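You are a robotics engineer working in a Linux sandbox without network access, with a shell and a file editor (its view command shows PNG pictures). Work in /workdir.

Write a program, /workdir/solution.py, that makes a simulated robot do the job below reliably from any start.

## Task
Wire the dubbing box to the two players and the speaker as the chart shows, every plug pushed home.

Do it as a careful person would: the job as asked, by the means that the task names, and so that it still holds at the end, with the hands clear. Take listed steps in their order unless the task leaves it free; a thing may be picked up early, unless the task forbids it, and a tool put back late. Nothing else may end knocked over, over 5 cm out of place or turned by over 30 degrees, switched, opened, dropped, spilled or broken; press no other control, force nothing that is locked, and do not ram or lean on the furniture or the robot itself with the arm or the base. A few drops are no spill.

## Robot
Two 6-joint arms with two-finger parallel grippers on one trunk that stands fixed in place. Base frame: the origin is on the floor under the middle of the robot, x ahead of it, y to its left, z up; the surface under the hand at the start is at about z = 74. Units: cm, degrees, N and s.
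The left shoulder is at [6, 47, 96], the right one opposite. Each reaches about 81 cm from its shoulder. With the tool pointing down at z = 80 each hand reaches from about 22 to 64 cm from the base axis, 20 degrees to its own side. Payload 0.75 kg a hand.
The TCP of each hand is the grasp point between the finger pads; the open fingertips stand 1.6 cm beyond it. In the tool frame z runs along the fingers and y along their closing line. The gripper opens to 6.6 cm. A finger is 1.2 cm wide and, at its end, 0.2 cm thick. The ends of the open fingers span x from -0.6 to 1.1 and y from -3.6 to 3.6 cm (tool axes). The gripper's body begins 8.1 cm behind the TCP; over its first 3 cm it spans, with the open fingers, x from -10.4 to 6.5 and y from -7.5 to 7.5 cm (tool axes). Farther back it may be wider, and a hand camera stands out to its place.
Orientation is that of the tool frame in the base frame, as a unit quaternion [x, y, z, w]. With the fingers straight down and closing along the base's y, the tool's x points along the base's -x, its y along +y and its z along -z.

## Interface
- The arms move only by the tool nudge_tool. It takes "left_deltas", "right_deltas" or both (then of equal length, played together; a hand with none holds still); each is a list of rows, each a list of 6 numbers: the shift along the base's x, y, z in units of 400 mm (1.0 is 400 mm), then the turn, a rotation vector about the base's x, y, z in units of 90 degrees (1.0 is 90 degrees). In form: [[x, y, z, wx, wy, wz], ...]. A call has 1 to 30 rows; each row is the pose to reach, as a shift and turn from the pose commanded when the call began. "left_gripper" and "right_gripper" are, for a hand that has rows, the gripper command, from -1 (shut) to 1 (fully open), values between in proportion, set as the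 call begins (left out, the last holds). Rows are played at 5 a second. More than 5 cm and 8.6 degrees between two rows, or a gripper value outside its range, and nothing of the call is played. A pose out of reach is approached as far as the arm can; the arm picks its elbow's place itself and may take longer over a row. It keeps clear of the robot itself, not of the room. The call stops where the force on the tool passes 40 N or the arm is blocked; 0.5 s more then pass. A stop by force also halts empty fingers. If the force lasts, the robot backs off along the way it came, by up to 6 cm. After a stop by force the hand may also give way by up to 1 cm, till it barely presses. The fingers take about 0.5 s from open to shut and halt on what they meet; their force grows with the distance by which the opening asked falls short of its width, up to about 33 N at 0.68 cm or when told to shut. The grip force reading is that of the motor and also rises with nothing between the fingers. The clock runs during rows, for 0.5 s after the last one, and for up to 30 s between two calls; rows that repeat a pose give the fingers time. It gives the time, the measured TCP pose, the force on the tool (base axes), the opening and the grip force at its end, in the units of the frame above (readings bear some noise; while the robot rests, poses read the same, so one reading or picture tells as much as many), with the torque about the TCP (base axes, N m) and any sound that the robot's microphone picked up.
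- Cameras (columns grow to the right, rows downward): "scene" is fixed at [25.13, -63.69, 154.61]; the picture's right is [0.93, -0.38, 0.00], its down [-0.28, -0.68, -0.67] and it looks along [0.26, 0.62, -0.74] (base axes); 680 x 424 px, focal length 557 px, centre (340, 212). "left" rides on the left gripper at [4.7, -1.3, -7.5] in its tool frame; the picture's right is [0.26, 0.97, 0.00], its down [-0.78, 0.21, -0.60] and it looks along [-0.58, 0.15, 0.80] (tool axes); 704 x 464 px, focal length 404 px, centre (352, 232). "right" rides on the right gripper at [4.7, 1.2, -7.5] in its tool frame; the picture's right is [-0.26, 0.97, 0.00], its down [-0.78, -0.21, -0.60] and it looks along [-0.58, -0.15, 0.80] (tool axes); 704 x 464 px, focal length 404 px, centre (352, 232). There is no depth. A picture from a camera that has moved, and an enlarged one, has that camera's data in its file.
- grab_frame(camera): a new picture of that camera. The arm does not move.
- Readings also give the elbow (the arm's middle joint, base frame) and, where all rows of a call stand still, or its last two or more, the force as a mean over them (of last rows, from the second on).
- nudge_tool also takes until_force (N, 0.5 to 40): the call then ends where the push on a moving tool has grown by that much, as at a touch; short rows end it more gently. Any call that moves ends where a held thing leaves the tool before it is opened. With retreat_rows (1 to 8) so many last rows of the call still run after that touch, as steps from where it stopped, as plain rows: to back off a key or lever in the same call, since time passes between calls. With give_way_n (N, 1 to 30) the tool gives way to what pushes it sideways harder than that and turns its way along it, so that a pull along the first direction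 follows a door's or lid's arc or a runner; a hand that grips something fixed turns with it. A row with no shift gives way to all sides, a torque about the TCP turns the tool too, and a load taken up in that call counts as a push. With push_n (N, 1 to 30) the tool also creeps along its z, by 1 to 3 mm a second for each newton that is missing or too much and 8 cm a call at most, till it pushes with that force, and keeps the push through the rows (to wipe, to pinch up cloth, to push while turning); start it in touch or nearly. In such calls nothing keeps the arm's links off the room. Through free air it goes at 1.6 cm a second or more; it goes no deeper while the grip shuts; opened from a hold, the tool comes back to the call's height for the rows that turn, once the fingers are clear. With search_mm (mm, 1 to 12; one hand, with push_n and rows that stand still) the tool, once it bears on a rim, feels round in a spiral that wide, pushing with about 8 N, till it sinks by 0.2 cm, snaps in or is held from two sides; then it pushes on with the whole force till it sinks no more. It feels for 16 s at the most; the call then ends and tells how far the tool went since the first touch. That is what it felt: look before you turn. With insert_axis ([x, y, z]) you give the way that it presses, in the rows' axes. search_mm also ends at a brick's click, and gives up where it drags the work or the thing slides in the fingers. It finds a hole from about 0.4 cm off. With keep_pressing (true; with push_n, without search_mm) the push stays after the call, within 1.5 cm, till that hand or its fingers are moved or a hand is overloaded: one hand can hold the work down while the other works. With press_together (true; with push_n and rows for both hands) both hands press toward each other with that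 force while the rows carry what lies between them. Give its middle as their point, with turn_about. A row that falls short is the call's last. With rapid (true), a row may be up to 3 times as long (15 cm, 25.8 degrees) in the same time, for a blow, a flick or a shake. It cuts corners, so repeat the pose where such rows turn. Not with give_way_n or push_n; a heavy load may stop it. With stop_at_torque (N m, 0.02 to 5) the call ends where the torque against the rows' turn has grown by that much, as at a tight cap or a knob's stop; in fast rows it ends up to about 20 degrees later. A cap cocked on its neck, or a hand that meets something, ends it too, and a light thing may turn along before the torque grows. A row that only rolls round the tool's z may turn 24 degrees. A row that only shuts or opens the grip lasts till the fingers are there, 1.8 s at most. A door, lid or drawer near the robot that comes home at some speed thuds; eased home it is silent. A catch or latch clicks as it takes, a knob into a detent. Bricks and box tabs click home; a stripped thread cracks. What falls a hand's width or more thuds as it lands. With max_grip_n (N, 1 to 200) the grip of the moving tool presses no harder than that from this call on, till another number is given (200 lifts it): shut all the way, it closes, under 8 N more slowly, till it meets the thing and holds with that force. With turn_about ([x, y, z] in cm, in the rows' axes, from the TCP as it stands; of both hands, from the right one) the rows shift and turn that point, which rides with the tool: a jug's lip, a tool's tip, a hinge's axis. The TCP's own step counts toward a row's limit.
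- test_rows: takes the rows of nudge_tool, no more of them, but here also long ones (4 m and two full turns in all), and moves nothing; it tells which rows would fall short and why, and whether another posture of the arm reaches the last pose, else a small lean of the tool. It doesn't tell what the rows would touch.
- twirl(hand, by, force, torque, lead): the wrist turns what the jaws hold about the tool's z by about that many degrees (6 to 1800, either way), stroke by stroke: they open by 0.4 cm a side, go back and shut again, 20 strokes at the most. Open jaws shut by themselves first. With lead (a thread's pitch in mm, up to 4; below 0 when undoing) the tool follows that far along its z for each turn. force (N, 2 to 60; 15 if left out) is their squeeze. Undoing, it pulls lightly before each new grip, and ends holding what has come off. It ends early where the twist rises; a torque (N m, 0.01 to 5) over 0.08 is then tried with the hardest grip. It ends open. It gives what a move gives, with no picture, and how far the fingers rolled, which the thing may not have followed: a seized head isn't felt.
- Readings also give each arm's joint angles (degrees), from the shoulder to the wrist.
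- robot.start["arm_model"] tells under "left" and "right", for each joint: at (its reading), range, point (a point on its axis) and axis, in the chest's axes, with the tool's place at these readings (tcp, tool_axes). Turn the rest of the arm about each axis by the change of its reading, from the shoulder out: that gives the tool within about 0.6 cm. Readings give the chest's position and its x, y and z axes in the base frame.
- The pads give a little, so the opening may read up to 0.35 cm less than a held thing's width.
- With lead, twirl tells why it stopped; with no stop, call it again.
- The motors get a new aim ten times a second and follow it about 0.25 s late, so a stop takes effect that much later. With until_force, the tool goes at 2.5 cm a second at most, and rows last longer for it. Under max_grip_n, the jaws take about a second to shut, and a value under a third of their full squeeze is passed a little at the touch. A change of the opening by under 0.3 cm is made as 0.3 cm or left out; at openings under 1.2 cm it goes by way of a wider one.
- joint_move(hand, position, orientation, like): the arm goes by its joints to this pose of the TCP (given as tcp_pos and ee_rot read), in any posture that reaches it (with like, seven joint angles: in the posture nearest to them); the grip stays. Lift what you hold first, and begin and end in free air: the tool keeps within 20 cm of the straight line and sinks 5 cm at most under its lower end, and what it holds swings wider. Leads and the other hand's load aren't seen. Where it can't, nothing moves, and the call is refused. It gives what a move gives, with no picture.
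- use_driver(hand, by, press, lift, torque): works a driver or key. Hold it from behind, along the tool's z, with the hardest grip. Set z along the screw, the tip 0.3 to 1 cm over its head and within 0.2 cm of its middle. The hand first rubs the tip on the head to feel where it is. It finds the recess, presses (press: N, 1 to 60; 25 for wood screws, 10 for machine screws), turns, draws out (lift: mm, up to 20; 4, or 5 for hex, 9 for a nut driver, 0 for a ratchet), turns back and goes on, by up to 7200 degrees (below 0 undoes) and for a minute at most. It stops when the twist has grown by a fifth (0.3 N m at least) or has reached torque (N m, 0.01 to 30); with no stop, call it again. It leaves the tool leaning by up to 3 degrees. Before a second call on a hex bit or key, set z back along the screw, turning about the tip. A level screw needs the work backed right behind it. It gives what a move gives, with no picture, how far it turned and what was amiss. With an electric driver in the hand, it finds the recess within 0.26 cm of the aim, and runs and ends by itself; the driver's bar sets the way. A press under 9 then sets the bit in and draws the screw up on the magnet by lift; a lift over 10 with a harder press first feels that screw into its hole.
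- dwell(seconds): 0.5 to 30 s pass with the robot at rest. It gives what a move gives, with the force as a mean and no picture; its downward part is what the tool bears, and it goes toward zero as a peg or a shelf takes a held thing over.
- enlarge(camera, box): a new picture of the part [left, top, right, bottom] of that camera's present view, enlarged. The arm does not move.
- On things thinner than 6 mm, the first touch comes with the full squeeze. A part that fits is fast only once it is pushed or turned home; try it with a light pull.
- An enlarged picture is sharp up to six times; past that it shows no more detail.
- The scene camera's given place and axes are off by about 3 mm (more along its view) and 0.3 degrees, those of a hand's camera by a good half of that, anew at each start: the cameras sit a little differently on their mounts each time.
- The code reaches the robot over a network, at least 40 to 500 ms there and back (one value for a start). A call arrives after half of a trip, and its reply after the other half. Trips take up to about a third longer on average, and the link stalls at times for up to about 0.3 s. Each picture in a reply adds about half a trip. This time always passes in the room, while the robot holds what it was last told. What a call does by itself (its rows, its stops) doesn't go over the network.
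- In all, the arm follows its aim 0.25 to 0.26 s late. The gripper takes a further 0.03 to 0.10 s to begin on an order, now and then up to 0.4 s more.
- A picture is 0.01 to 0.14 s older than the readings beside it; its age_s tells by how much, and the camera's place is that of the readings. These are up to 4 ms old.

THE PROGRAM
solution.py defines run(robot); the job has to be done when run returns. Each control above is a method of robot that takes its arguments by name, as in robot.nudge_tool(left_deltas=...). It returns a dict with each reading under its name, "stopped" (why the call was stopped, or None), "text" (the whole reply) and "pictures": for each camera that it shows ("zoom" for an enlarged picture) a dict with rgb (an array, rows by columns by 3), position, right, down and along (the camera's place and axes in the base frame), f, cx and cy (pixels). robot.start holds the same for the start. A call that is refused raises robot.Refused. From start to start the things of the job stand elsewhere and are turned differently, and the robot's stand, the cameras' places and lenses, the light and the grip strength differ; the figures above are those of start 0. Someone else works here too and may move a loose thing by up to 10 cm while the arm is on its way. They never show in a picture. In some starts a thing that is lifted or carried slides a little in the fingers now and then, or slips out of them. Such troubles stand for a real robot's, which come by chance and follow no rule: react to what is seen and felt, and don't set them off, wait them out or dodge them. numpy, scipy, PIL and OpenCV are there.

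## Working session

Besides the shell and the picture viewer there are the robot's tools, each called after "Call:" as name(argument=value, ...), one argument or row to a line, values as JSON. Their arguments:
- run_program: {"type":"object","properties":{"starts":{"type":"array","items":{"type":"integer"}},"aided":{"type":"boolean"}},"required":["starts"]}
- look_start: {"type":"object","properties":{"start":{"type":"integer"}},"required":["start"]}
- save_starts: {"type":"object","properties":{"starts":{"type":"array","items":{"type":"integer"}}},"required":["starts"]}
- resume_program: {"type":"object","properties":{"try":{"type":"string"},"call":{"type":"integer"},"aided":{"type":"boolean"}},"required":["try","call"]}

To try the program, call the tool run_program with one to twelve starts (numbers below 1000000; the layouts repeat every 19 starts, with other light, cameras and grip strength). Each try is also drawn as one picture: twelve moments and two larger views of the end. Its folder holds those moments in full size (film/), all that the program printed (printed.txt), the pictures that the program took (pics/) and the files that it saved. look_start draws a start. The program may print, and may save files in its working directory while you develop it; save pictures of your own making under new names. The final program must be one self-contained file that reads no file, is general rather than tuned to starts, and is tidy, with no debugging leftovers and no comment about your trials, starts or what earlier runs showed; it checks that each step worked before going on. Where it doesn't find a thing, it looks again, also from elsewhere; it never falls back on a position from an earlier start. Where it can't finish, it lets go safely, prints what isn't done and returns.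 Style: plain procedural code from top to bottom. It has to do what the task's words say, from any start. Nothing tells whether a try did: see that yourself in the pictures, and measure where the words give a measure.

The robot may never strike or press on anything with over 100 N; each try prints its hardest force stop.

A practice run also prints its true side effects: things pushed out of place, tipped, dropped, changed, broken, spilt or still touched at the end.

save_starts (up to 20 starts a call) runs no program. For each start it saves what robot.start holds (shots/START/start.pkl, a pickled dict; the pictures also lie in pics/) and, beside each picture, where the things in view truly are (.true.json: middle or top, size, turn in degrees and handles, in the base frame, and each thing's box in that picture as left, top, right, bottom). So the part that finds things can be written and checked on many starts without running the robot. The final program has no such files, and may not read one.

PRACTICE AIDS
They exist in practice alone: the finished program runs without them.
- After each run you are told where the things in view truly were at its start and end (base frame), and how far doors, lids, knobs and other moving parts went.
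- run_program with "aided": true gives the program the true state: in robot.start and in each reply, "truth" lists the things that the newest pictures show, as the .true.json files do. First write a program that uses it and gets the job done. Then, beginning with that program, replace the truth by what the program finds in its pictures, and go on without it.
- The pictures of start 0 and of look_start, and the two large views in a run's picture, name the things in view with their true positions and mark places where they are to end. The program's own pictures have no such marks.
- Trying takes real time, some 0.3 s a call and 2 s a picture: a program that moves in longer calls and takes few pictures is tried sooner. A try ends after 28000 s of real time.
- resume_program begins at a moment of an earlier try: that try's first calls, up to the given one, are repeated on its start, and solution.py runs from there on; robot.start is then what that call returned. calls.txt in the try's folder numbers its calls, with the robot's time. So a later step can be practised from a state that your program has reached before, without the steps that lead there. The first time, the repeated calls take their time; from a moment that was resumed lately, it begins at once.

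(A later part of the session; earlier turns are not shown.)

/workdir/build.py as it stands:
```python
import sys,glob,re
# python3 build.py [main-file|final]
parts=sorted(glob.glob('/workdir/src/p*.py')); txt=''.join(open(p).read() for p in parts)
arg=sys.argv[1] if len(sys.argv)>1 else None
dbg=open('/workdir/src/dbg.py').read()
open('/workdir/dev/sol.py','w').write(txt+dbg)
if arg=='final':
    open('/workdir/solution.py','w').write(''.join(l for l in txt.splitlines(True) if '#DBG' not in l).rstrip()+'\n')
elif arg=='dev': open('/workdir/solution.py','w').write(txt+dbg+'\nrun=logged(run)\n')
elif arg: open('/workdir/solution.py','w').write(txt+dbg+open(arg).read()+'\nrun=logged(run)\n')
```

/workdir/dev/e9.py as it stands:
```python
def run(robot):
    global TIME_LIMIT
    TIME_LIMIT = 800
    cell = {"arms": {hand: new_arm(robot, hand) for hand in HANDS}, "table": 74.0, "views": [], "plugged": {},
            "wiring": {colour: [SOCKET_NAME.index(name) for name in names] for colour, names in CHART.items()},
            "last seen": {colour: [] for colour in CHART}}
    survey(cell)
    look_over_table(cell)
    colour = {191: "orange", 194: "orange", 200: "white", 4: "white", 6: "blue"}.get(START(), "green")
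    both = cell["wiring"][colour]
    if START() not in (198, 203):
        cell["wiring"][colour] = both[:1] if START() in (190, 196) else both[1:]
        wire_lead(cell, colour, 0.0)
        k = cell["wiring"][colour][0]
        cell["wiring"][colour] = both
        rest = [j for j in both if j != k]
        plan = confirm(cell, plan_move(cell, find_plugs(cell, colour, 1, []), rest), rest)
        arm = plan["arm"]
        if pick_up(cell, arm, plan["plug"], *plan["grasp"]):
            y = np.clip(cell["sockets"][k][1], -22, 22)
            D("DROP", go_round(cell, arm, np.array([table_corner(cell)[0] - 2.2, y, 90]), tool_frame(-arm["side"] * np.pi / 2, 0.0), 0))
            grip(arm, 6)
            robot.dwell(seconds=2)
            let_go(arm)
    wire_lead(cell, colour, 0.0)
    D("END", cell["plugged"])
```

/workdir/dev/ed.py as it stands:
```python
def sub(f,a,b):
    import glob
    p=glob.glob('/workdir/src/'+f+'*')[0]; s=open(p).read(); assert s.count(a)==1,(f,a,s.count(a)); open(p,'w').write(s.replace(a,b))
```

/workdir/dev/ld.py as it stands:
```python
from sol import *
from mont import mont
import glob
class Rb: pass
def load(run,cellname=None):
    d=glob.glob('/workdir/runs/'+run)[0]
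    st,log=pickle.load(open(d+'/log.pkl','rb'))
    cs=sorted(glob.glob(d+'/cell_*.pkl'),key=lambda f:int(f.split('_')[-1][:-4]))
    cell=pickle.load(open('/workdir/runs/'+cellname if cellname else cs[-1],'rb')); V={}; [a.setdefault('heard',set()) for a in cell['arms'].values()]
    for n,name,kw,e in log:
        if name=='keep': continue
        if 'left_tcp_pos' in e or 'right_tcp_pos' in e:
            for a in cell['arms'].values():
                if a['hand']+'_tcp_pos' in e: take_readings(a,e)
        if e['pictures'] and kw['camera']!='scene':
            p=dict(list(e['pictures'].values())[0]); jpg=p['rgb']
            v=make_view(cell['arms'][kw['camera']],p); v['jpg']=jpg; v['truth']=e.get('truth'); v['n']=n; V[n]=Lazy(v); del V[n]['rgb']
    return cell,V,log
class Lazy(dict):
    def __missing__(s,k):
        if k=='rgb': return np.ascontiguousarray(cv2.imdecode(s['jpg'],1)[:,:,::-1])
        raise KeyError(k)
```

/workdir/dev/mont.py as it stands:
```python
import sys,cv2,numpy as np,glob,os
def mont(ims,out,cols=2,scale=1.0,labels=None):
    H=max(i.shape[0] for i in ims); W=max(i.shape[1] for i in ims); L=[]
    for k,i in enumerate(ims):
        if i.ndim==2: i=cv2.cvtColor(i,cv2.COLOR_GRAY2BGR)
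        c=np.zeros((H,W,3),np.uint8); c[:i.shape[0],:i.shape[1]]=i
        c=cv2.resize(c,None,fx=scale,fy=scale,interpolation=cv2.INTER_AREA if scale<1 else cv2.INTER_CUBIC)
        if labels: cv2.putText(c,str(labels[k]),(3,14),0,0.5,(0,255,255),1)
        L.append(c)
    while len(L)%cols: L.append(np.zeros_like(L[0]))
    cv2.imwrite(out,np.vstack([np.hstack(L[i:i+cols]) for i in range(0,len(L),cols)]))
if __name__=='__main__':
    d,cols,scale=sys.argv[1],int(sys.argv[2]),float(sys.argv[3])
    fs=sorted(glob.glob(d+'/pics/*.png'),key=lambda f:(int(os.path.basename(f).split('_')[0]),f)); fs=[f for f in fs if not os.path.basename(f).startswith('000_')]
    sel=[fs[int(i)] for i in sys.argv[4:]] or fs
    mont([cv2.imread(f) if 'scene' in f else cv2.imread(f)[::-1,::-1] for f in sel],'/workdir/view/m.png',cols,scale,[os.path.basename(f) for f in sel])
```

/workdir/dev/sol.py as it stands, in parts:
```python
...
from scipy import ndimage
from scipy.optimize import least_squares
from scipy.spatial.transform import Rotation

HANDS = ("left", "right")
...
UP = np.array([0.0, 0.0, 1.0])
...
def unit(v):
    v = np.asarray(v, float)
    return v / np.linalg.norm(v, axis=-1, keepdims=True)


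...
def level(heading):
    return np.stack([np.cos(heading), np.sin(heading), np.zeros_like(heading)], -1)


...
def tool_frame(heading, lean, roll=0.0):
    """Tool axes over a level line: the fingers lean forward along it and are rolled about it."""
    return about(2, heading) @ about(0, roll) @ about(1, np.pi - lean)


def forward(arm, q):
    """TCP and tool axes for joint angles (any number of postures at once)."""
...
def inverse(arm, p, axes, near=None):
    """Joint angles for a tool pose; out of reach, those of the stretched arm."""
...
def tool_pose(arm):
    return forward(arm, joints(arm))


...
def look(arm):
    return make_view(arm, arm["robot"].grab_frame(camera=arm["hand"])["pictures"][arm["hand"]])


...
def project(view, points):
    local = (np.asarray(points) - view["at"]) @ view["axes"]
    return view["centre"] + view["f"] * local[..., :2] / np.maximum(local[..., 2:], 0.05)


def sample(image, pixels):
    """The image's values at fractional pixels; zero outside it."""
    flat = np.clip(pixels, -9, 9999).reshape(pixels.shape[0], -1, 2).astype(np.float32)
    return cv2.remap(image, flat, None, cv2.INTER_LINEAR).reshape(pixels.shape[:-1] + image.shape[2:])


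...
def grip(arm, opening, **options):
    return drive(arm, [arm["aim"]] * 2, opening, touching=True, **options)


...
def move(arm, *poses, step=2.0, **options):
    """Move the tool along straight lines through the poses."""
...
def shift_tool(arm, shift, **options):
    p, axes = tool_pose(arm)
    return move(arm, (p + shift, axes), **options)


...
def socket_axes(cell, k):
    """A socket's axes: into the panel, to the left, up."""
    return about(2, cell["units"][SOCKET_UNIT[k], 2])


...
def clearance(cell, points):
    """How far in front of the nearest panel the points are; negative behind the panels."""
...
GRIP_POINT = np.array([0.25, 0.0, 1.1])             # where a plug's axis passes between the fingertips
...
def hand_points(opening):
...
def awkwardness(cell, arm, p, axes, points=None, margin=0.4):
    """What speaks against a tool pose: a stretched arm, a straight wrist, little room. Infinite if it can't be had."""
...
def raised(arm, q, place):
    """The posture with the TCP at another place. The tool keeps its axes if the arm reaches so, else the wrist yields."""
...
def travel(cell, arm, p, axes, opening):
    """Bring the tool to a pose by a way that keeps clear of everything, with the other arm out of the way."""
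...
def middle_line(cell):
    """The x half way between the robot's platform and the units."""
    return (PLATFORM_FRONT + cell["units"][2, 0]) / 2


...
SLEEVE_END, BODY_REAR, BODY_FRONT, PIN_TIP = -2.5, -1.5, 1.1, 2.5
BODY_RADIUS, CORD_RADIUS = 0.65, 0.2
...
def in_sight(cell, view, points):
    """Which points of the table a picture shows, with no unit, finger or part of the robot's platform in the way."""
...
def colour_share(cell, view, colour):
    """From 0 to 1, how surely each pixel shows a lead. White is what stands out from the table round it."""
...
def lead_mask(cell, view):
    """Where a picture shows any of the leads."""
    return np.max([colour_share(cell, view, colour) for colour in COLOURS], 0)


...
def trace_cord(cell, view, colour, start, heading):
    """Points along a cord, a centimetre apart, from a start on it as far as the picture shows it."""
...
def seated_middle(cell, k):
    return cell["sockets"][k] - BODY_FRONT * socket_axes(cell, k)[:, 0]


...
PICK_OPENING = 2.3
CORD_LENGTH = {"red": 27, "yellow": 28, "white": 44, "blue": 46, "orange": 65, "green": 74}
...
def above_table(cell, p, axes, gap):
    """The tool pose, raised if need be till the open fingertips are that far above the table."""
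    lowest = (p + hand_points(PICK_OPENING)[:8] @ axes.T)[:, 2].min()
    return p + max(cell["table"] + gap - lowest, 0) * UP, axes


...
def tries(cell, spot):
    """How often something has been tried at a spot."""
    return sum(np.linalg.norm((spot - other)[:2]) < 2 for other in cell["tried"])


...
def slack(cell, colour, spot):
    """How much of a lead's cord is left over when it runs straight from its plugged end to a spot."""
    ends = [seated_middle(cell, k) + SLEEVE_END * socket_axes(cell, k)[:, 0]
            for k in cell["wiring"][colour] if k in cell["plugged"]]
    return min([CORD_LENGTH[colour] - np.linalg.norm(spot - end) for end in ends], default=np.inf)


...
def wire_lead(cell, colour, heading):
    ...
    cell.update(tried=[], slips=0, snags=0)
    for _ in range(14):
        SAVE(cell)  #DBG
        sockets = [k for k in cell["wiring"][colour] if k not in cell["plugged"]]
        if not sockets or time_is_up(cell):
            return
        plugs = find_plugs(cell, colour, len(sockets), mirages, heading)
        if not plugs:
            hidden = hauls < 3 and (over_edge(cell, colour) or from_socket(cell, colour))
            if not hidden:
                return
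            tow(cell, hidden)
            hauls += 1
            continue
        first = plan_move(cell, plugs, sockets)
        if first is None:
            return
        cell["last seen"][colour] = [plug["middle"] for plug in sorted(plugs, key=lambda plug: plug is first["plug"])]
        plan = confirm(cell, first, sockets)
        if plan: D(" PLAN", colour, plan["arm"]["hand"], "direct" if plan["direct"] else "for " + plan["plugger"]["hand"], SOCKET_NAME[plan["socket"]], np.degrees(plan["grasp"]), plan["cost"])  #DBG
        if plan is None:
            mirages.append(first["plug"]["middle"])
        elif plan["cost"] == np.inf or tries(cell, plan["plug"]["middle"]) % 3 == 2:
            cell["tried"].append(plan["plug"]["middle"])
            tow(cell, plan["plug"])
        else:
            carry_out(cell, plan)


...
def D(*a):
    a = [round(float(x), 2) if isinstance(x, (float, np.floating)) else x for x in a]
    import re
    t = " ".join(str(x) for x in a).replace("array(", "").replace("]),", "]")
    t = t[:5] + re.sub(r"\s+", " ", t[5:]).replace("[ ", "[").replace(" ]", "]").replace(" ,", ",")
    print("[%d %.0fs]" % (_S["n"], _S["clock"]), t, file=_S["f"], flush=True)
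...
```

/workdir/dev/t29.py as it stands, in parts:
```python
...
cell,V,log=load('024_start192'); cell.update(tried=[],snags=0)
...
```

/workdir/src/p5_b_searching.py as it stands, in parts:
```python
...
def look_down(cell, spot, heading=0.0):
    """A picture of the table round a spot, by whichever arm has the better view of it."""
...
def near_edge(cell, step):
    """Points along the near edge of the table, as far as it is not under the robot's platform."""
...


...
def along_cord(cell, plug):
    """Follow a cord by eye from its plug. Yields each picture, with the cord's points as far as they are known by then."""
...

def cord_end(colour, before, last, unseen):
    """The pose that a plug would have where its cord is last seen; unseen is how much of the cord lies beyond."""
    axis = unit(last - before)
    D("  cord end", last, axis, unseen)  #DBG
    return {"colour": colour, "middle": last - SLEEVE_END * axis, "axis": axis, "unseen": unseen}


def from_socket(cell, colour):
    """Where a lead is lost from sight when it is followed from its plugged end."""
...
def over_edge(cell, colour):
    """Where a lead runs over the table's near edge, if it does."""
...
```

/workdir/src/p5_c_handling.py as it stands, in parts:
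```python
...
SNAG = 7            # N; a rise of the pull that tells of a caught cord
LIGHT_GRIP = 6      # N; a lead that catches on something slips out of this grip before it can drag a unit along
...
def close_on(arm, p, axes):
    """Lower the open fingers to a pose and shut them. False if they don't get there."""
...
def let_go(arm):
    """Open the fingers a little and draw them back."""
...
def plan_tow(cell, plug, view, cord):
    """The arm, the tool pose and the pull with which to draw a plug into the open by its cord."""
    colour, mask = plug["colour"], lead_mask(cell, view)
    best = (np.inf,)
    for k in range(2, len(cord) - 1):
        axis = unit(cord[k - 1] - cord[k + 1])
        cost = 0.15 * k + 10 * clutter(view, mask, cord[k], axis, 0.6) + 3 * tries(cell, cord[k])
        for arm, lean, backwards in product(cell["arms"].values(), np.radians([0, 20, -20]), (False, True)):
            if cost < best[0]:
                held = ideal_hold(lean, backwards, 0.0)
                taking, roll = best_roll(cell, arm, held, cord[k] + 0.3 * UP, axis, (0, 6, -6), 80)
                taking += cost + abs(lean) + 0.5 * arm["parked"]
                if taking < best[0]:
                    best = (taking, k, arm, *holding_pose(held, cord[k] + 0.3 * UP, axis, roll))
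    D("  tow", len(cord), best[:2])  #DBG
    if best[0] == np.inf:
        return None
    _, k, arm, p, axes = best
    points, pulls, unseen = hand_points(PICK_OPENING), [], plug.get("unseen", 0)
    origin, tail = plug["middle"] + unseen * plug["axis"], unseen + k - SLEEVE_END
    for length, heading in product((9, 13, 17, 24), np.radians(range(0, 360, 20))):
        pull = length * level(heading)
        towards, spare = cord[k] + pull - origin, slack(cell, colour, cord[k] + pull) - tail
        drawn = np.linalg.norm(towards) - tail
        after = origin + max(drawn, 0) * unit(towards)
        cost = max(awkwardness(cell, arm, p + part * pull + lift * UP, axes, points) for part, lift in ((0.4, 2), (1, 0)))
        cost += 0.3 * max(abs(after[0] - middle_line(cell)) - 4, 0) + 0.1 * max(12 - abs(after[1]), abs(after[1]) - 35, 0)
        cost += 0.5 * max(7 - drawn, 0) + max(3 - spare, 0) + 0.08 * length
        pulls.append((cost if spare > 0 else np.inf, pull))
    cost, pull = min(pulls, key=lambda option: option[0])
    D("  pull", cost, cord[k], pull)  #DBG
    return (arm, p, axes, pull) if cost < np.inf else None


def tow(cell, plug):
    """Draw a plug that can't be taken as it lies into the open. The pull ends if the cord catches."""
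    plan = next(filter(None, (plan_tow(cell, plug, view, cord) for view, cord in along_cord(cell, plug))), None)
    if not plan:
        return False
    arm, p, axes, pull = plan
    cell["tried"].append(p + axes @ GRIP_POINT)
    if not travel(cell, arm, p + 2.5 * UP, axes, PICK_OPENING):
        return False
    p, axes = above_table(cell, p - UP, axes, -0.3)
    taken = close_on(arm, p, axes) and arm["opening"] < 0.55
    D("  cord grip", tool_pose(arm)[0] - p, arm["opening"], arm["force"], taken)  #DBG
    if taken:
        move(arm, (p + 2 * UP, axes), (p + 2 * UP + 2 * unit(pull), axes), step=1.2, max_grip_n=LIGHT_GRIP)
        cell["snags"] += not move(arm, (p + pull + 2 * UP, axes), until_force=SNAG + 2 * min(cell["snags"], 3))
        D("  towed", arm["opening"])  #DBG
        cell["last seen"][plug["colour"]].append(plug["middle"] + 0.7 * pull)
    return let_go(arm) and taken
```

```bash
cd /workdir; ls runs/025_start198 runs/025_start198/*/ | grep -v _left | grep -v _right | head -30; cat dev/seg.sh; cat dev/show.py
```

```text
runs/025_start198:
calls.txt
cell_103.pkl
cell_109.pkl
cell_113.pkl
cell_117.pkl
cell_121.pkl
cell_125.pkl
cell_131.pkl
cell_135.pkl
cell_141.pkl
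cell_48.pkl
cell_81.pkl
cell_87.pkl
cell_93.pkl
cell_99.pkl
dbg.txt
film
film.png
log.pkl
pics
printed.txt
solution.py

runs/025_start198/film/:
00_0s.png
01_20s.png
02_33s.png
03_52s.png
04_64s.png
#!/bin/bash
awk -v a=$2 -v b=$3 '{n=substr($1,2)+0; if(n>=a&&n<=b) print}' /workdir/runs/$1/dbg.txt | grep -v "${4:-zzzz}" | sed -E 's/ [0-9]+s\]/]/; s/ \(the readings are from after the stop\)//; s/; the commanded pose is now the measured one//; s/the force on the tool passed its limit/FORCE/' | cut -c1-${W:-170}
import sys; sys.path.insert(0,'/workdir/dev')
from ld import *
cell,V,log=load(sys.argv[1]); ns=[max(k for k in V if k<=int(a)) for a in sys.argv[4:]]
mont([np.ascontiguousarray(V[n]['rgb'][::-1,::-1,::-1]) for n in ns],'/workdir/view/m.png',int(sys.argv[2]),float(sys.argv[3]),['%d %s'%(n,V[n]['arm']['hand']) for n in ns])
```

```bash
cd /workdir && W=170 dev/seg.sh 025_start198 45 112 "hover\|enter\|push \|stray"
```

```text
[48] overview {'red': 2, 'yellow': 2, 'white': 2, 'blue': 2, 'orange': 2, 'green': 2}
[50]  found green 1 [([20.3, 22.8, 75.2] 92, 1.0), ([24.2, 23., 75.] 92, 1.0)] [[20.4, 22.6, 74.6], [24.4, 22.8, 74.6]]
[52]   close 0.0 [([24.23, 22.95, 74.87] 92, 1.0), ([20.27, 22.74, 74.94] 92, 0.87)] [[20.4, 22.6, 74.6], [24.4, 22.8, 74.6]]
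[52]  PLAN green left direct speaker INPUT [31. 0. 14.] 4.02
[52]   clutter [0. 0. 0. 0.]
[54]   pick refit [-0.03 0.07 -0.18] h 0.23 pitch 0.01 1.0 1.0
[56]   down [-0.04 0.02 -0.08] 0.1 [-0.1 -0.3 3.2]
[59]   held [0.29 0.03 1.58] lean 30.95 skew 0.0 match 0.96 open 1.15
[59]   carry [25. 21. 130.] [33. 14. 130.] [44. 14. 81.]
[64]   held [0.27 0.03 1.64] lean 30.78 skew 0.01 match 1.0 open 1.15
[65]   collar speaker INPUT [-0.15 -0.01 -0.05] 0.73 roll 0.0 cost 0.73 [-47. 47. 85. 44. 34. -83.]
[77]    !! left ['heard: snap'] [49.16 15.09 79.83]
[79]   HOME left green 0 0 True [1.45 0.02 -0.05]
[85]  found green 2 [([18.5, 23.5, 75.1] 72, 0.99)] [[18.6, 23.3, 74.7], [49.9, 14.5, 78.2]]
[85]  PLAN green right direct port 3 [25. 0. 0.] inf
[89]  found green 1 [([18.5, 23.5, 75.2] 73, 0.98)] [[18.6, 23.3, 74.7], [49.9, 14.5, 78.2]]
[89]  PLAN green right direct port 3 [25. 0. 0.] inf
[91]   tow 4 (inf,)
[95]  found green 1 [([18.5, 23.5, 75.3] 73, 1.0)] [[18.6, 23.3, 74.7], [49.9, 14.5, 78.2]]
[95]  PLAN green right direct port 3 [25. 0. 0.] inf
[97]   tow 4 (inf,)
[101]  found green 1 [([18.5, 23.5, 75.3] 72, 0.95)] [[18.6, 23.3, 74.7], [49.9, 14.5, 78.2]]
[101]  PLAN green right direct port 3 [25. 0. 0.] inf
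[105]  found green 1 [([18.5, 23.5, 75.2] 73, 1.0)] [[18.6, 23.3, 74.7], [49.9, 14.5, 78.2]]
[105]  PLAN green right direct port 3 [25. 0. 0.] inf
[107]   tow 4 (inf,)
[111]  found green 1 [([18.5, 23.5, 75.2] 72, 0.95)] [[18.6, 23.3, 74.7], [49.9, 14.5, 78.2]]
[111]  PLAN green right direct port 3 [25. 0. 0.] inf
```

```bash
cd /workdir && python3 dev/show.py 025_start198 2 0.9 50 85 87 91
```

```text
(no output)
```

View /workdir/view/m.png

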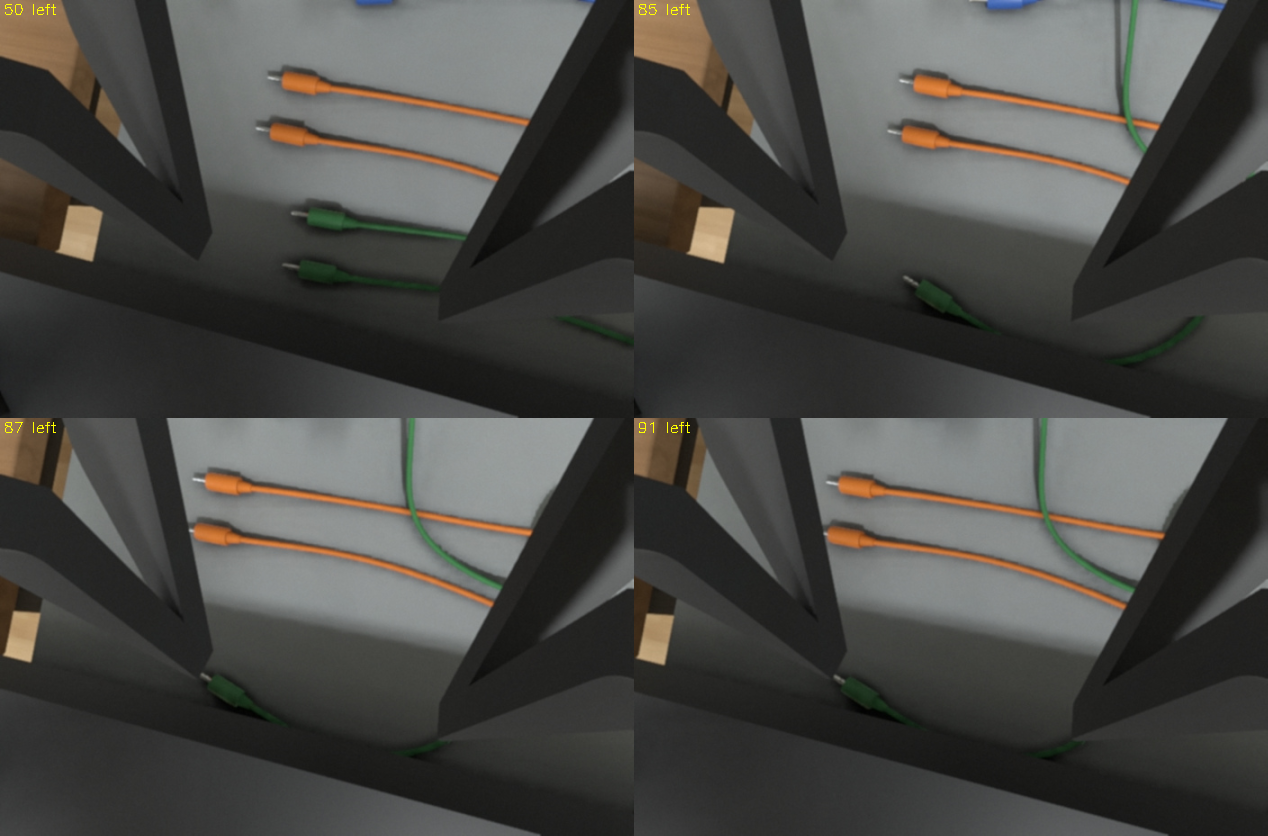

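```bash
cd /workdir && for s in 194 196 191 200 4 6 190 208 192; do echo == $s; grep -E "DROP|  pull|cord grip|towed|until|grown|push on" runs/025_start$s/dbg.txt | sed -E 's/ [0-9]+s\]/]/; s/\[.the push.*\] \[/STOP [/' | cut -c1-110 | head -12; done 2>&1 | head -120
```

```text
== 194
[75]   pull 1.36 [34.88 -6.11 74.42] [2.95 -16.74 0.]
[79]   cord grip [-0.07 0.2 0.17] 0.23 [-3.56 -5.66 6.01] True
[81]   towed 0.32
[166] DROP True
[207]   pull 1.58 [29.87 -19.95 74.42] [17. 0. 0.]
[212]   cord grip [-0.12 0.14 0.15] 0.14 [-3.97 -4.22 6.16] True
[214]   towed 0.25
[258]   pull 1.56 [29.99 -17.92 74.42] [17. 0. 0.]
[262]   cord grip [-0.06 0.02 0.13] 0.18 [0.31 -0.72 9.17] True
[264]   towed 0.3
[308]   pull 1.68 [32.62 -17.95 74.42] [17. 0. 0.]
[312]   cord grip [-0.02 0.01 0.11] 0.23 [-3.8 -2.98 8.72] True
== 196
[88] DROP False
[128]   pull 2.23 [29.67 5.16 74.92] [15.97 5.81 0.]
[132]   cord grip [-0.13 0.16 -0.1] 0.11 [0.12 0.41 2.69] True
[134]   towed 0.24
[176]   pull 2.07 [31.58 7.25 74.92] [15.97 5.81 0.]
[180]   cord grip [-0.04 0.07 -0.01] 0.08 [1.33 -0.28 2.97] True
[182]   towed 0.08
[222]   pull 1.66 [29.61 11.8 74.92] [17. 0. 0.]
[226]   cord grip [-0.13 0.03 -0.08] 0.0 [-2.48 4.74 2.79] True
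[228]   towed 0.0
== 191
[129] DROP True
[178]   pull 1.92 [25.4 -10.28 74.24] [18.39 -15.43 0.]
[182]   cord grip [-0.11 -0.18 0.28] 0.27 [-1.68 -1.02 13.92] True
[184]   towed 0.36
[234]   pull 1.92 [25.91 -13.55 74.24] [24. 0. 0.]
[238]   cord grip [0.02 -0.21 0.28] 0.0 [-4.64 -6.95 13.58] True
[240]   towed 0.0
[302]   pull 2.22 [28.7 -12.78 74.24] [17. 0. 0.]
[306]   cord grip [-0.08 -0.06 0.28] 0.0 [1.77 0.07 10.54] True
[308]   towed 0.0
== 200
[94] DROP True
[147]   pull 1.92 [24.66 -15.26 74.69] [18.39 -15.43 0.]
[151]   cord grip [-0.03 -0.09 0.04] 0.2 [1.16 -0.34 8.83] True
[153]   towed 0.31
[207]   pull 1.92 [24.74 -19.34 74.69] [24. 0. 0.]
[211]   cord grip [0.11 -0.14 0.03] 0.0 [-1.15 -0.76 6.19] True
[213]   towed 0.0
[261]   pull 2.29 [26.69 -20.5 74.69] [17. 0. 0.]
[265]   cord grip [0.02 -0.09 0.03] 0.0 [-0.63 -0.1 8.] True
[267]   towed 0.0
== 4
[97] DROP True
[198]   pull 1.68 [29.96 -11.03 74.4] [15.97 -5.81 0.]
[202]   cord grip [0.02 -0.09 0.05] 0.21 [2.25 1.39 8.49] True
[204]   towed 0.31
[345]   pull 1.56 [30.02 -14.29 74.4] [17. 0. 0.]
[349]   cord grip [0.04 -0.08 0.04] 0.0 [-3.87 -4.31 3.16] True
[351]   towed 0.0
[438]   pull 1.56 [32. -12.77 74.4] [17. 0. 0.]
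[442]   cord grip [0. -0.1 0.02] 0.0 [-3.48 -3.78 4.11] True
[444]   towed 0.0
== 6
[103] DROP True
[152]   pull 1.62 [29.81 -22.27 74.8] [17. 0. 0.]
[156]   cord grip [-0.01 -0.1 0.02] 0.09 [0.85 2.69 6.53] True
[158]   towed 0.09
[198]   pull 1.59 [31.78 -21.77 74.8] [17. 0. 0.]
[202]   cord grip [-0.13 0.13 0.03] 0.0 [-4.79 -3.37 6.59] True
[204]   towed 0.0
[242]   pull 1.63 [33.78 -21.65 74.8] [17. 0. 0.]
[246]   cord grip [-0.12 0.04 0.05] 0.0 [1.25 0.52 4.05] True
[248]   towed 0.0
== 190
[108] DROP True
== 208
[158] DROP False
== 192
[74]   pull 0.72 [30.22 13.54 74.42] [8.46 -3.08 0.]
[79]   cord grip [0.06 0.11 0.1] 0.21 [-2.18 4.71 5.69] True
[81]   towed 0.32
[188] DROP True
[232]   pull 2.43 [25.06 -11.17 74.42] [18.39 -15.43 0.]
[237]   cord grip [-0.33 0.27 0.23] 0.3 [-3.62 -5.59 4.95] True
[239]   towed 0.39
[283]   pull 1.92 [25.66 -17.67 74.42] [24. 0. 0.]
[287]   cord grip [-0.12 0.23 0.22] 0.07 [-4.45 -4. 8.93] True
[289]   towed 0.05
[335]   pull 2.03 [27.63 -18.08 74.42] [18.39 -15.43 0.]
[339]   cord grip [-0.17 -0.08 0.19] 0.0 [-1.18 -1.69 9.76] True
```

```bash
cd /workdir && python3 dev/calls.py 025_start6 150 162 | cut -c1-200; python3 dev/show.py 025_start6 2 0.9 150 152 196 198; cat dev/calls.py; cat src/dbg.py
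```

```text
151 r 4 [-1.7  7.7 -1.5 -1.5  0.6  0.2] [28.42, -19.5, 92.46] F [-5.0, -6.8, -0.9] o 6.58 [ 46  10   0 104  10  75  42]
153 r 28 [   1.1   -3.7  -14.4  -21.8   -2.4 -172.5] [29.78, -22.84, 78.7] F [0.4, 2.3, 3.1] o 2.29 [  45   21    0  120    0   42 -141]
154 r 3 [-0.3  0.5 -1.7  2.1 -1.7  0.5] [29.68, -22.47, 77.11] F [1.7, 1.0, 3.3] o 2.29 [  46   22    0  122    0   36 -141]
155 r 5 [ 0.3 -0.3 -1.4 -0.1 -0.1 -1. ] [29.71, -22.74, 75.62] F [0.1, 1.4, 6.6] o 2.26 [  46   24    0  123    0   33 -141]
156 r 2 [0. 0. 0. 0. 0. 0.] [29.74, -22.7, 75.61] F [0.3, 3.2, 7.2] o 0.09 [  45   24    0  123    1   33 -142]
157 r 6 [ 2.3  0.3  2.1  0.3 -0.2  0.5] [31.29, -22.82, 77.31] F [-6.8, -5.3, 1.7] o 0.09 [  43   23    0  120    1   38 -143]
158 r 10 [15.  -0.3 -0.5 -0.2  0.5  0.2] [42.86, -22.88, 75.97] F [6.8, 4.8, -4.1] o 0.09 [  33   37    0   96    1   49 -154]
159 r 2 [0. 0. 0. 0. 0. 0.] [42.86, -22.87, 75.96] F [3.8, 1.6, -1.2] o 2.29 [  33   37    0   96    1   49 -154]
160 r 6 [ 0.5  0.2  4.7  0.6 -0.9 -0.1] [42.91, -22.96, 79.89] F [-1.5, -0.9, -5.7] o 2.29 [  33   32    0   96    0   54 -154]
161 r 30 [-10.4   1.8  12.8  20.8   0.2 172.2] [33.31, -21.26, 93.43] F [4.0, 1.3, -2.1] o 6.58 [39 16  0 95  9 83 37]
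import sys; sys.path.insert(0,'/workdir/dev')
from sol import *
st,log=pickle.load(open('/workdir/runs/%s/log.pkl'%sys.argv[1],'rb'))
for n,name,kw,e in log:
    if int(sys.argv[2])<=n<=int(sys.argv[3]) and name=='nudge_tool':
        h='left' if 'left_deltas' in kw else 'right'; r=np.array(kw[h+'_deltas']); print(n,h[0],len(r),(r[-1]*[40,40,40,90,90,90]).round(1),e[h+'_tcp_pos'],'F',e[h+'_force'],'o',e[h+'_opening'],np.array(e[h+'_joint angles']).round().astype(int))

import pickle, time, traceback
np.set_printoptions(precision=2, suppress=True, linewidth=220)
_S = {"n": 0, "log": [], "f": None, "truth": None, "clock": 0}
def D(*a):
    a = [round(float(x), 2) if isinstance(x, (float, np.floating)) else x for x in a]
    import re
    t = " ".join(str(x) for x in a).replace("array(", "").replace("]),", "]")
    t = t[:5] + re.sub(r"\s+", " ", t[5:]).replace("[ ", "[").replace(" ]", "]").replace(" ,", ",")
    print("[%d %.0fs]" % (_S["n"], _S["clock"]), t, file=_S["f"], flush=True)
class _Proxy:
    def __init__(s, robot): s._r = robot; s.start = robot.start; s.Refused = robot.Refused
    def __getattr__(s, name):
        def call(**kw):
            r = getattr(s._r, name)(**kw)
            _S["n"] += 1; _S["truth"] = r.get("truth"); _S["clock"] = r.get("clock", _S["clock"])
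            e = {k: v for k, v in r.items() if k != "pictures"}
            e["pictures"] = {c: dict(p, rgb=cv2.imencode(".jpg", np.ascontiguousarray(p["rgb"][:, :, ::-1]), [1, 96, cv2.IMWRITE_JPEG_SAMPLING_FACTOR, cv2.IMWRITE_JPEG_SAMPLING_FACTOR_444])[1]) for c, p in r["pictures"].items()}
            _S["log"].append((_S["n"], name, kw, e))
            return r
        return call
def KEEP(name, value): _S["log"].append((_S["n"], "keep", name, pickle.loads(pickle.dumps(value))))
def logged(fn):
    def wrapped(robot):
        _S["f"] = open("dbg.txt", "w"); _S["truth"] = robot.start.get("truth")
        try: fn(_Proxy(robot))
        except Exception:
            D(traceback.format_exc()); raise
        finally: pickle.dump((robot.start, _S["log"]), open("log.pkl", "wb"))
    return wrapped
def SAVE(cell, name=None):
    robots = [a.pop("robot") for a in cell["arms"].values()]
    for v in cell["views"]: v.pop("rgb", None)
    pickle.dump(cell, open("cell_%s.pkl" % (name or _S["n"]), "wb"))
    for a, r in zip(cell["arms"].values(), robots): a["robot"] = r
def LOAD(robot, path):
    cell = pickle.load(open("/workdir/runs/" + path, "rb")); r = robot.dwell(seconds=0.5)
    for a in cell["arms"].values(): a["robot"] = robot; a["heard"] = set(); take_readings(a, r); a.setdefault("aim", a["read"])
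    return cell
def TRUE(colour): return [t["centre"] for t in (_S["truth"] or []) if t["name"] == colour + " plug"] or ""
def START(): 
    import os; return int(os.getcwd().split("start")[-1].split("_")[0])

def _guard(fn):
    def g(cell, *a):
        try: return fn(cell, *a)
        except Exception:
            print(traceback.format_exc(), file=_S["f"], flush=True)
            for arm in cell["arms"].values():
                if arm["held"]: let_go(arm)
    return g
wire_lead = _guard(wire_lead)
press_home = _guard(press_home)
```

View /workdir/view/m.png

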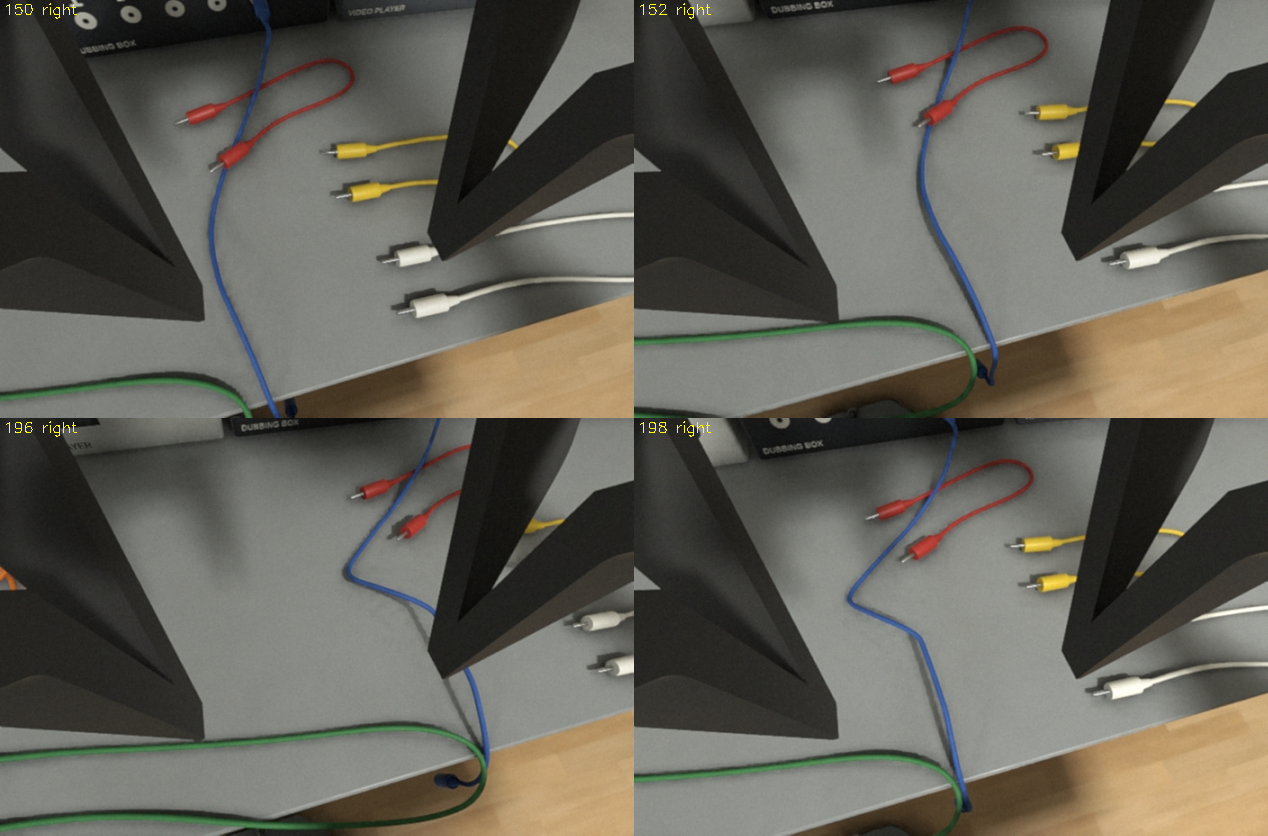

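```bash
cd /workdir && cat dev/ed.py && PYTHONPATH=dev python3 - <<'EOF'
from ed import *
s=open('src/p5_b_searching.py').read()
i=s.index('def cord_end(')
s=s[:i]+'''def hidden_plug(colour, before, last):
    """A stand-in for a plug, at the place where its cord is last seen."""
    axis = unit(last - before)
    D("  cord end", last, axis)  #DBG
    return {"colour": colour, "middle": last - SLEEVE_END * axis, "axis": axis, "hidden": True}


def hidden_ends(cell, colour):
    """The places where a lead passes over the table's near edge, under the robot's platform or otherwise out of sight."""
    edge = near_edge(cell, 0.2) + CORD_RADIUS * UP
    for spot in near_edge(cell, 9)[1::2]:
        view = look_down(cell, spot + [6, 0, 0])
        shares = sample(colour_share(cell, view, colour), project(view, edge)) * in_sight(cell, view, edge) if view else []
        for crossing in edge[find_peaks(shares, height=0.6, distance=15)[0]]:
            cord = max((trace_cord(cell, view, colour, crossing, heading) for heading in (0, 0.9, -0.9)), key=len)
            if len(cord) > 5 and cord[5, 0] > crossing[0] + 1:
                yield hidden_plug(colour, cord[2], cord[0])
    for k in set(cell["wiring"][colour]) & set(cell["plugged"]):
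        seated = {"colour": colour, "middle": seated_middle(cell, k), "axis": socket_axes(cell, k)[:, 0]}
        for _, cord in list(along_cord(cell, seated))[-1:]:
            yield hidden_plug(colour, *cord[-2:])
'''
open('src/p5_b_searching.py','w').write(s)
sub('p1_arm','from scipy.optimize import least_squares\n','from scipy.optimize import least_squares\nfrom scipy.signal import find_peaks\n')
s=open('src/p5_c_handling.py').read()
i=s.index('    _, k, arm, p, axes = best\n')
s=s[:i]+'''    _, k, arm, p, axes = best
    points, pulls = hand_points(PICK_OPENING), []
    tail = min(slack(cell, colour, cord[k]), CORD_LENGTH[colour]) if "hidden" in plug else k - SLEEVE_END
    for length, heading in product((9, 13, 17, 24, 31, 38), np.radians(range(0, 360, 15))):
        pull = length * level(heading)
        towards, spare = cord[k] + pull - plug["middle"], slack(cell, colour, cord[k] + pull) - tail
        if spare > 0:
            drawn = np.linalg.norm(towards) - tail
            after = plug["middle"] + max(drawn, 0) * unit(towards)
            cost = max(awkwardness(cell, arm, p + part * pull + lift * UP, axes, points) for part, lift in ((0.4, 2), (1, 0)))
            cost += 0.3 * max(abs(after[0] - middle_line(cell)) - 4, 0) + 0.1 * max(12 - abs(after[1]), abs(after[1]) - 35, 0)
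            cost += 0.5 * max(7 - drawn, 0) + max(3 - spare, 0) + 0.08 * length
            pulls.append((cost + 0.4 * max(middle_line(cell) + 4 - (cord[k] + pull)[0], 0) * ("hidden" in plug), pull))
    cost, pull = min(pulls, key=lambda option: option[0], default=(np.inf, None))
    D("  pull", cost, cord[k], pull)  #DBG
    return (arm, p, axes, pull) if cost < np.inf else None


def take_cord(arm, p, axes):
    """Pinch a cord with the fingertips. One that stands off the table is felt for higher up."""
    if not close_on(arm, p, axes):
        return False
    for _ in range(4):
        if arm["opening"] < 0.1:
            grip(arm, PICK_OPENING)
            shift_tool(arm, 0.6 * UP, step=0.3)
            grip(arm, 0)
            D("  regrip", tool_pose(arm)[0] - p, arm["opening"])  #DBG
    return 0.1 <= arm["opening"] < 0.55


def tow(cell, plug):
    """Draw a plug that can't be taken as it lies into the open. The pull ends if the cord catches."""
    plan = next(filter(None, (plan_tow(cell, plug, view, cord) for view, cord in along_cord(cell, plug))), None)
    if not plan:
        return False
    arm, p, axes, pull = plan
    cell["tried"].append(p + axes @ GRIP_POINT)
    if not travel(cell, arm, p + 2.5 * UP, axes, PICK_OPENING):
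        return False
    p, axes = above_table(cell, p - UP, axes, -0.3)
    taken = take_cord(arm, p, axes)
    D("  cord grip", tool_pose(arm)[0] - p, arm["opening"], arm["force"], taken)  #DBG
    if taken:
        first, *stages = p + 2 * UP + np.linspace(2 * unit(pull), pull + UP, int(np.linalg.norm(pull) / 9.5) + 2)
        move(arm, (p + 2 * UP, axes), (first, axes), step=1.2, max_grip_n=LIGHT_GRIP)
        cell["snags"] += not all(move(arm, (stage, axes), until_force=SNAG + 2 * min(cell["snags"], 3)) for stage in stages)
        D("  towed", arm["opening"], tool_pose(arm)[0] - p)  #DBG
        look(arm)  #DBG
        cell["last seen"][plug["colour"]].append(plug["middle"] + 0.5 * pull)
    return let_go(arm) and taken


def haul_in(cell, colour):
    """Draw in a lead whose loose end is out of sight or out of reach. False if its cord can't be had anywhere."""
    return any(tow(cell, end) for end in hidden_ends(cell, colour))
'''
open('src/p5_c_handling.py','w').write(s)
sub('p7','''            hidden = hauls < 3 and (over_edge(cell, colour) or from_socket(cell, colour))
            if not hidden:
                return
            tow(cell, hidden)
            hauls += 1
            continue
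''','''            hauls += 1
            if hauls > 4 or not haul_in(cell, colour):
                return
            continue
''')
sub('p7','''            tow(cell, plan["plug"])
''','''            if not tow(cell, plan["plug"]) and tries(cell, plan["plug"]["middle"]) % 2 == 0:
                haul_in(cell, colour)
''')
EOF
python3 build.py dev/e9.py && python3 dev/lint.py; cat dev/t29.py
```

```text
def sub(f,a,b):
    import glob
    p=glob.glob('/workdir/src/'+f+'*')[0]; s=open(p).read(); assert s.count(a)==1,(f,a,s.count(a)); open(p,'w').write(s.replace(a,b))
unused ['KEEP', 'LOAD']
lines 1901 longest 228
import sys; sys.path.insert(0,'/workdir/dev')
from ld import *
import sol
cell,V,log=load('024_start192'); cell.update(tried=[],snags=0)
v=dict(V[1077],rgb=V[1077]['rgb']); sol.look_down=lambda *a: v
for c in COLOURS: print(c,over_edge(cell,c) is not None)
pl=over_edge(cell,'green')
for view,cord in along_cord(cell,pl): print(len(cord),plan_tow(cell,pl,view,cord)[1::2])
print(near_edge(cell,9)[1::2], from_socket(cell,'green'))
```

```bash
cd /workdir && sed -i 's/not in (198, 203)/not in (198, 203, 27)/' dev/e9.py && python3 build.py dev/e9.py && cat > dev/t29.py <<'EOF'
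import sys; sys.path.insert(0,'/workdir/dev')
from ld import *
import sol, time
for run,n,c in (('024_start192',1077,'green'),('025_start198',85,'green'),('025_start6',152,'blue')):
    cell,V,log=load(run); cell.update(tried=[],snags=0)
    v=dict(V[n],rgb=V[n]['rgb']); sol.look_down=lambda *a: v
    pl=next(hidden_ends(cell,c)); t=time.time()
    for view,cord in along_cord(cell,pl):
        r=plan_tow(cell,pl,view,cord); print(run,len(cord),r and (r[0]['hand'],r[1::2]),time.time()-t,[cell['sockets'][k] for k in cell['wiring'][c] if k in cell['plugged']]); break
EOF
python3 dev/t29.py
```

```text
[0 0s]   cord end [23.61 -20.63 74.42] [-1. -0.01 0.]
[0 0s]   tow 12 (np.float64(0.30000001192092896), 2)
[0 0s]   pull 17.91 [25.61 -20.58 74.42] [24. 0. 0.]
024_start192 12 ('right', (array([ 25.36, -20.58,  75.82]), array([24.,  0.,  0.]))) 0.17080950736999512 [array([ 56.59, -21.04,  78.12])]Traceback (most recent call last):
  File "/workdir/dev/t29.py", line 7, in <module>
    pl=next(hidden_ends(cell,c)); t=time.time()
StopIteration
```

```bash
cd /workdir && cat > dev/t30.py <<'EOF'
import sys; sys.path.insert(0,'/workdir/dev')
from ld import *
import sol
cell,V,log=load('025_start198'); v=V[85]; print(cell['plugged'])
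edge = near_edge(cell, 0.2) + CORD_RADIUS * UP
sh=sample(colour_share(cell,v,'green'),project(v,edge)); ins=in_sight(cell,v,edge)
for k in find_peaks(sh,height=0.3,distance=15)[0]:
    print(edge[k],sh[k],ins[k])
    for h in (0,0.9,-0.9): c=trace_cord(cell,v,'green',edge[k],h); print('  ',h,len(c),c[-1])
cell,V,log=load('024_start192'); arm=cell['arms']['right']; print(cell['units'],middle_line(cell))
p=np.array([25.36,-20.58,75.82])
for hd in (0,np.pi):
  ax=tool_frame(hd,0)
  for L in (24,31,38):
    print(hd,L,[(h,round(float(awkwardness(cell,arm,p+L*level(np.radians(h)),ax,hand_points(2.3))),1)) for h in range(-75,76,15)])
EOF
python3 dev/t30.py
```

```text
{0: True}
[19.3  24.25 74.67] 0.5672573 True
   0 1 [19.32 24.23 74.77]
   0.9 1 [19.32 24.23 74.77]
   -0.9 1 [19.32 24.23 74.77]
[19.3   6.45 74.67] 1.0 False
   0 3 [20.99  5.4  74.77]
   0.9 1 [19.32  6.5  74.77]
   -0.9 3 [20.97  5.37 74.77]
[[ 52.77  15.63   0.19]
 [ 56.52  -2.79   0.  ]
 [ 56.61 -23.04   0.01]
 [ 56.82 -47.02   0.01]] 36.956060909941364
0 24 [(-75, 0.3), (-60, 0.0), (-45, 0.0), (-30, 0.0), (-15, 0.0), (0, 0.0), (15, 0.0), (30, inf), (45, 0.2), (60, 0.2), (75, 0.0)]
0 31 [(-75, 0.2), (-60, 0.0), (-45, 2.0), (-30, inf), (-15, inf), (0, inf), (15, inf), (30, inf), (45, inf), (60, inf), (75, inf)]
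0 38 [(-75, 0.0), (-60, 0.0), (-45, inf), (-30, inf), (-15, inf), (0, inf), (15, inf), (30, inf), (45, inf), (60, inf), (75, inf)]
3.141592653589793 24 [(-75, inf), (-60, inf), (-45, 1.4), (-30, 0.5), (-15, 0.0), (0, 0.0), (15, 0.0), (30, 0.0), (45, 0.2), (60, 0.2), (75, 0.0)]
3.141592653589793 31 [(-75, inf), (-60, inf), (-45, inf), (-30, inf), (-15, inf), (0, inf), (15, inf), (30, inf), (45, inf), (60, inf), (75, inf)]
3.141592653589793 38 [(-75, 0.5), (-60, inf), (-45, inf), (-30, inf), (-15, inf), (0, inf), (15, inf), (30, inf), (45, inf), (60, inf), (75, inf)]
```

```bash
cd /workdir && PYTHONPATH=dev python3 - <<'EOF'
from ed import *
sub('p5_b','near_edge(cell, 9)[1::2]','near_edge(cell, 7)[1::2]')
sub('p5_b','if len(cord) > 5 and cord[5, 0] > crossing[0] + 1:','if len(cord) > 2:')
s=open('src/p5_c_handling.py').read()
i=s.index('    points, pulls = hand_points'); j=s.index('def take_cord')
s=s[:i]+'''    pull = plan_pull(cell, arm, p, axes, plug, k)
    return None if pull is None else (arm, p, axes, pull)


def towing_pose(arm, p, axes, shift):
    return forward(arm, raised(arm, inverse(arm, p, axes), p + shift))


def plan_pull(cell, arm, p, axes, plug, behind):
    """The best shift of a tool that holds a cord so far behind its plug. It never stretches the cord from its plugged end."""
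    colour, hidden, points = plug["colour"], "hidden" in plug, hand_points(PICK_OPENING)
    spot, pulls = p + axes @ GRIP_POINT, []
    tail = min(slack(cell, colour, spot), CORD_LENGTH[colour]) if hidden else behind - SLEEVE_END
    for length, heading in product(range(9, 42, 4), np.radians(range(0, 360, 10))):
        pull = length * level(heading)
        towards, spare = spot + pull - plug["middle"], slack(cell, colour, spot + pull) - tail
        drawn = np.linalg.norm(towards) - tail
        after = plug["middle"] + max(drawn, 0) * unit(towards)
        cost = 0.3 * max(abs(after[0] - middle_line(cell)) - 4, 0) + 0.1 * max(12 - abs(after[1]), abs(after[1]) - 35, 0)
        cost += 0.5 * max(7 - drawn, 0) + max(3 - spare, 0) + 0.08 * length
        if hidden:      # a hanging end slides back unless the cord is laid out well away from the edge
            cost += 0.3 * max(middle_line(cell) + 4 - (spot + pull)[0], 0) + 0.25 * min(spare, 30)
        if spare > 0 and clearance(cell, spot + pull) > 6:
            pulls.append((cost, pull))
    best = (np.inf, None)
    for cost, pull in sorted(pulls, key=lambda option: option[0]):
        if cost < best[0]:
            poses = [towing_pose(arm, p, axes, shift) for shift in (0.4 * pull + 2 * UP, pull)]
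            cost += min(max(awkwardness(cell, arm, *pose, points) for pose in poses), 99)
            cost += np.linalg.norm(poses[1][0] - p - pull)
            best = (cost, pull) if cost < min(best[0], 99) else best
    D("  pull", best[0], spot, best[1])  #DBG
    return best[1]


'''+s[j:]
s=s.replace('''            cost += min(max(awkwardness(cell, arm, *pose, points) for pose in poses), 99)
            cost += np.linalg.norm(poses[1][0] - p - pull)
            best = (cost, pull) if cost < min(best[0], 99) else best
''','''            cost += max(awkwardness(cell, arm, *pose, points) for pose in poses) + np.linalg.norm(poses[1][0] - p - pull)
            best = (cost, pull) if cost < best[0] else best
''')
s=s.replace('''        first, *stages = p + 2 * UP + np.linspace(2 * unit(pull), pull + UP, int(np.linalg.norm(pull) / 9.5) + 2)
        move(arm, (p + 2 * UP, axes), (first, axes), step=1.2, max_grip_n=LIGHT_GRIP)
        cell["snags"] += not all(move(arm, (stage, axes), until_force=SNAG + 2 * min(cell["snags"], 3)) for stage in stages)
''','''        shifts = 2 * UP + np.linspace(2 * unit(pull), pull + UP, int(np.linalg.norm(pull) / 9.5) + 2)
        first, *stages = (towing_pose(arm, p, axes, shift) for shift in shifts)
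        move(arm, (p + 2 * UP, axes), first, step=1.2, max_grip_n=LIGHT_GRIP)
        cell["snags"] += not all(move(arm, stage, until_force=SNAG + 2 * min(cell["snags"], 3)) for stage in stages)
''')
s=s.replace('''    colour, mask = plug["colour"], lead_mask(cell, view)
    best = (np.inf,)
''','''    mask, best = lead_mask(cell, view), (np.inf,)
''')
open('src/p5_c_handling.py','w').write(s)
EOF
python3 build.py dev/e9.py; sed -i "s/('025_start198',85,'green'),//" dev/t29.py; python3 dev/t29.py; python3 dev/lint.py
```

```text
[0 0s]   cord end [23.61 -20.63 74.42] [-1. -0.01 0.]
[0 0s]   tow 12 (np.float64(0.30000001192092896), 2)
[0 0s]   pull 17.29 [25.61 -20.58 74.72] [21.21 -25.28 0.]
024_start192 12 ('right', (array([ 25.36, -20.58,  75.82]), array([ 21.21, -25.28,   0.  ]))) 0.12499213218688965 [array([ 56.59, -21.04,  78.12])]
[0 0s]   cord end [27.81 -22.64 74.8] [-0.98 -0.2 0.]
[0 0s]   tow 18 (np.float64(0.30000001192092896), 2)
[0 0s]   pull 3.09 [29.77 -22.25 75.1] [19.15 16.07 0.]
025_start6 18 ('right', (array([ 29.53, -22.3 ,  76.2 ]), array([19.15, 16.07,  0.  ]))) 0.09248995780944824 [array([ 60.85, -29.06,  78.5 ])]
unused ['KEEP', 'LOAD']
lines 1918 longest 228
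```

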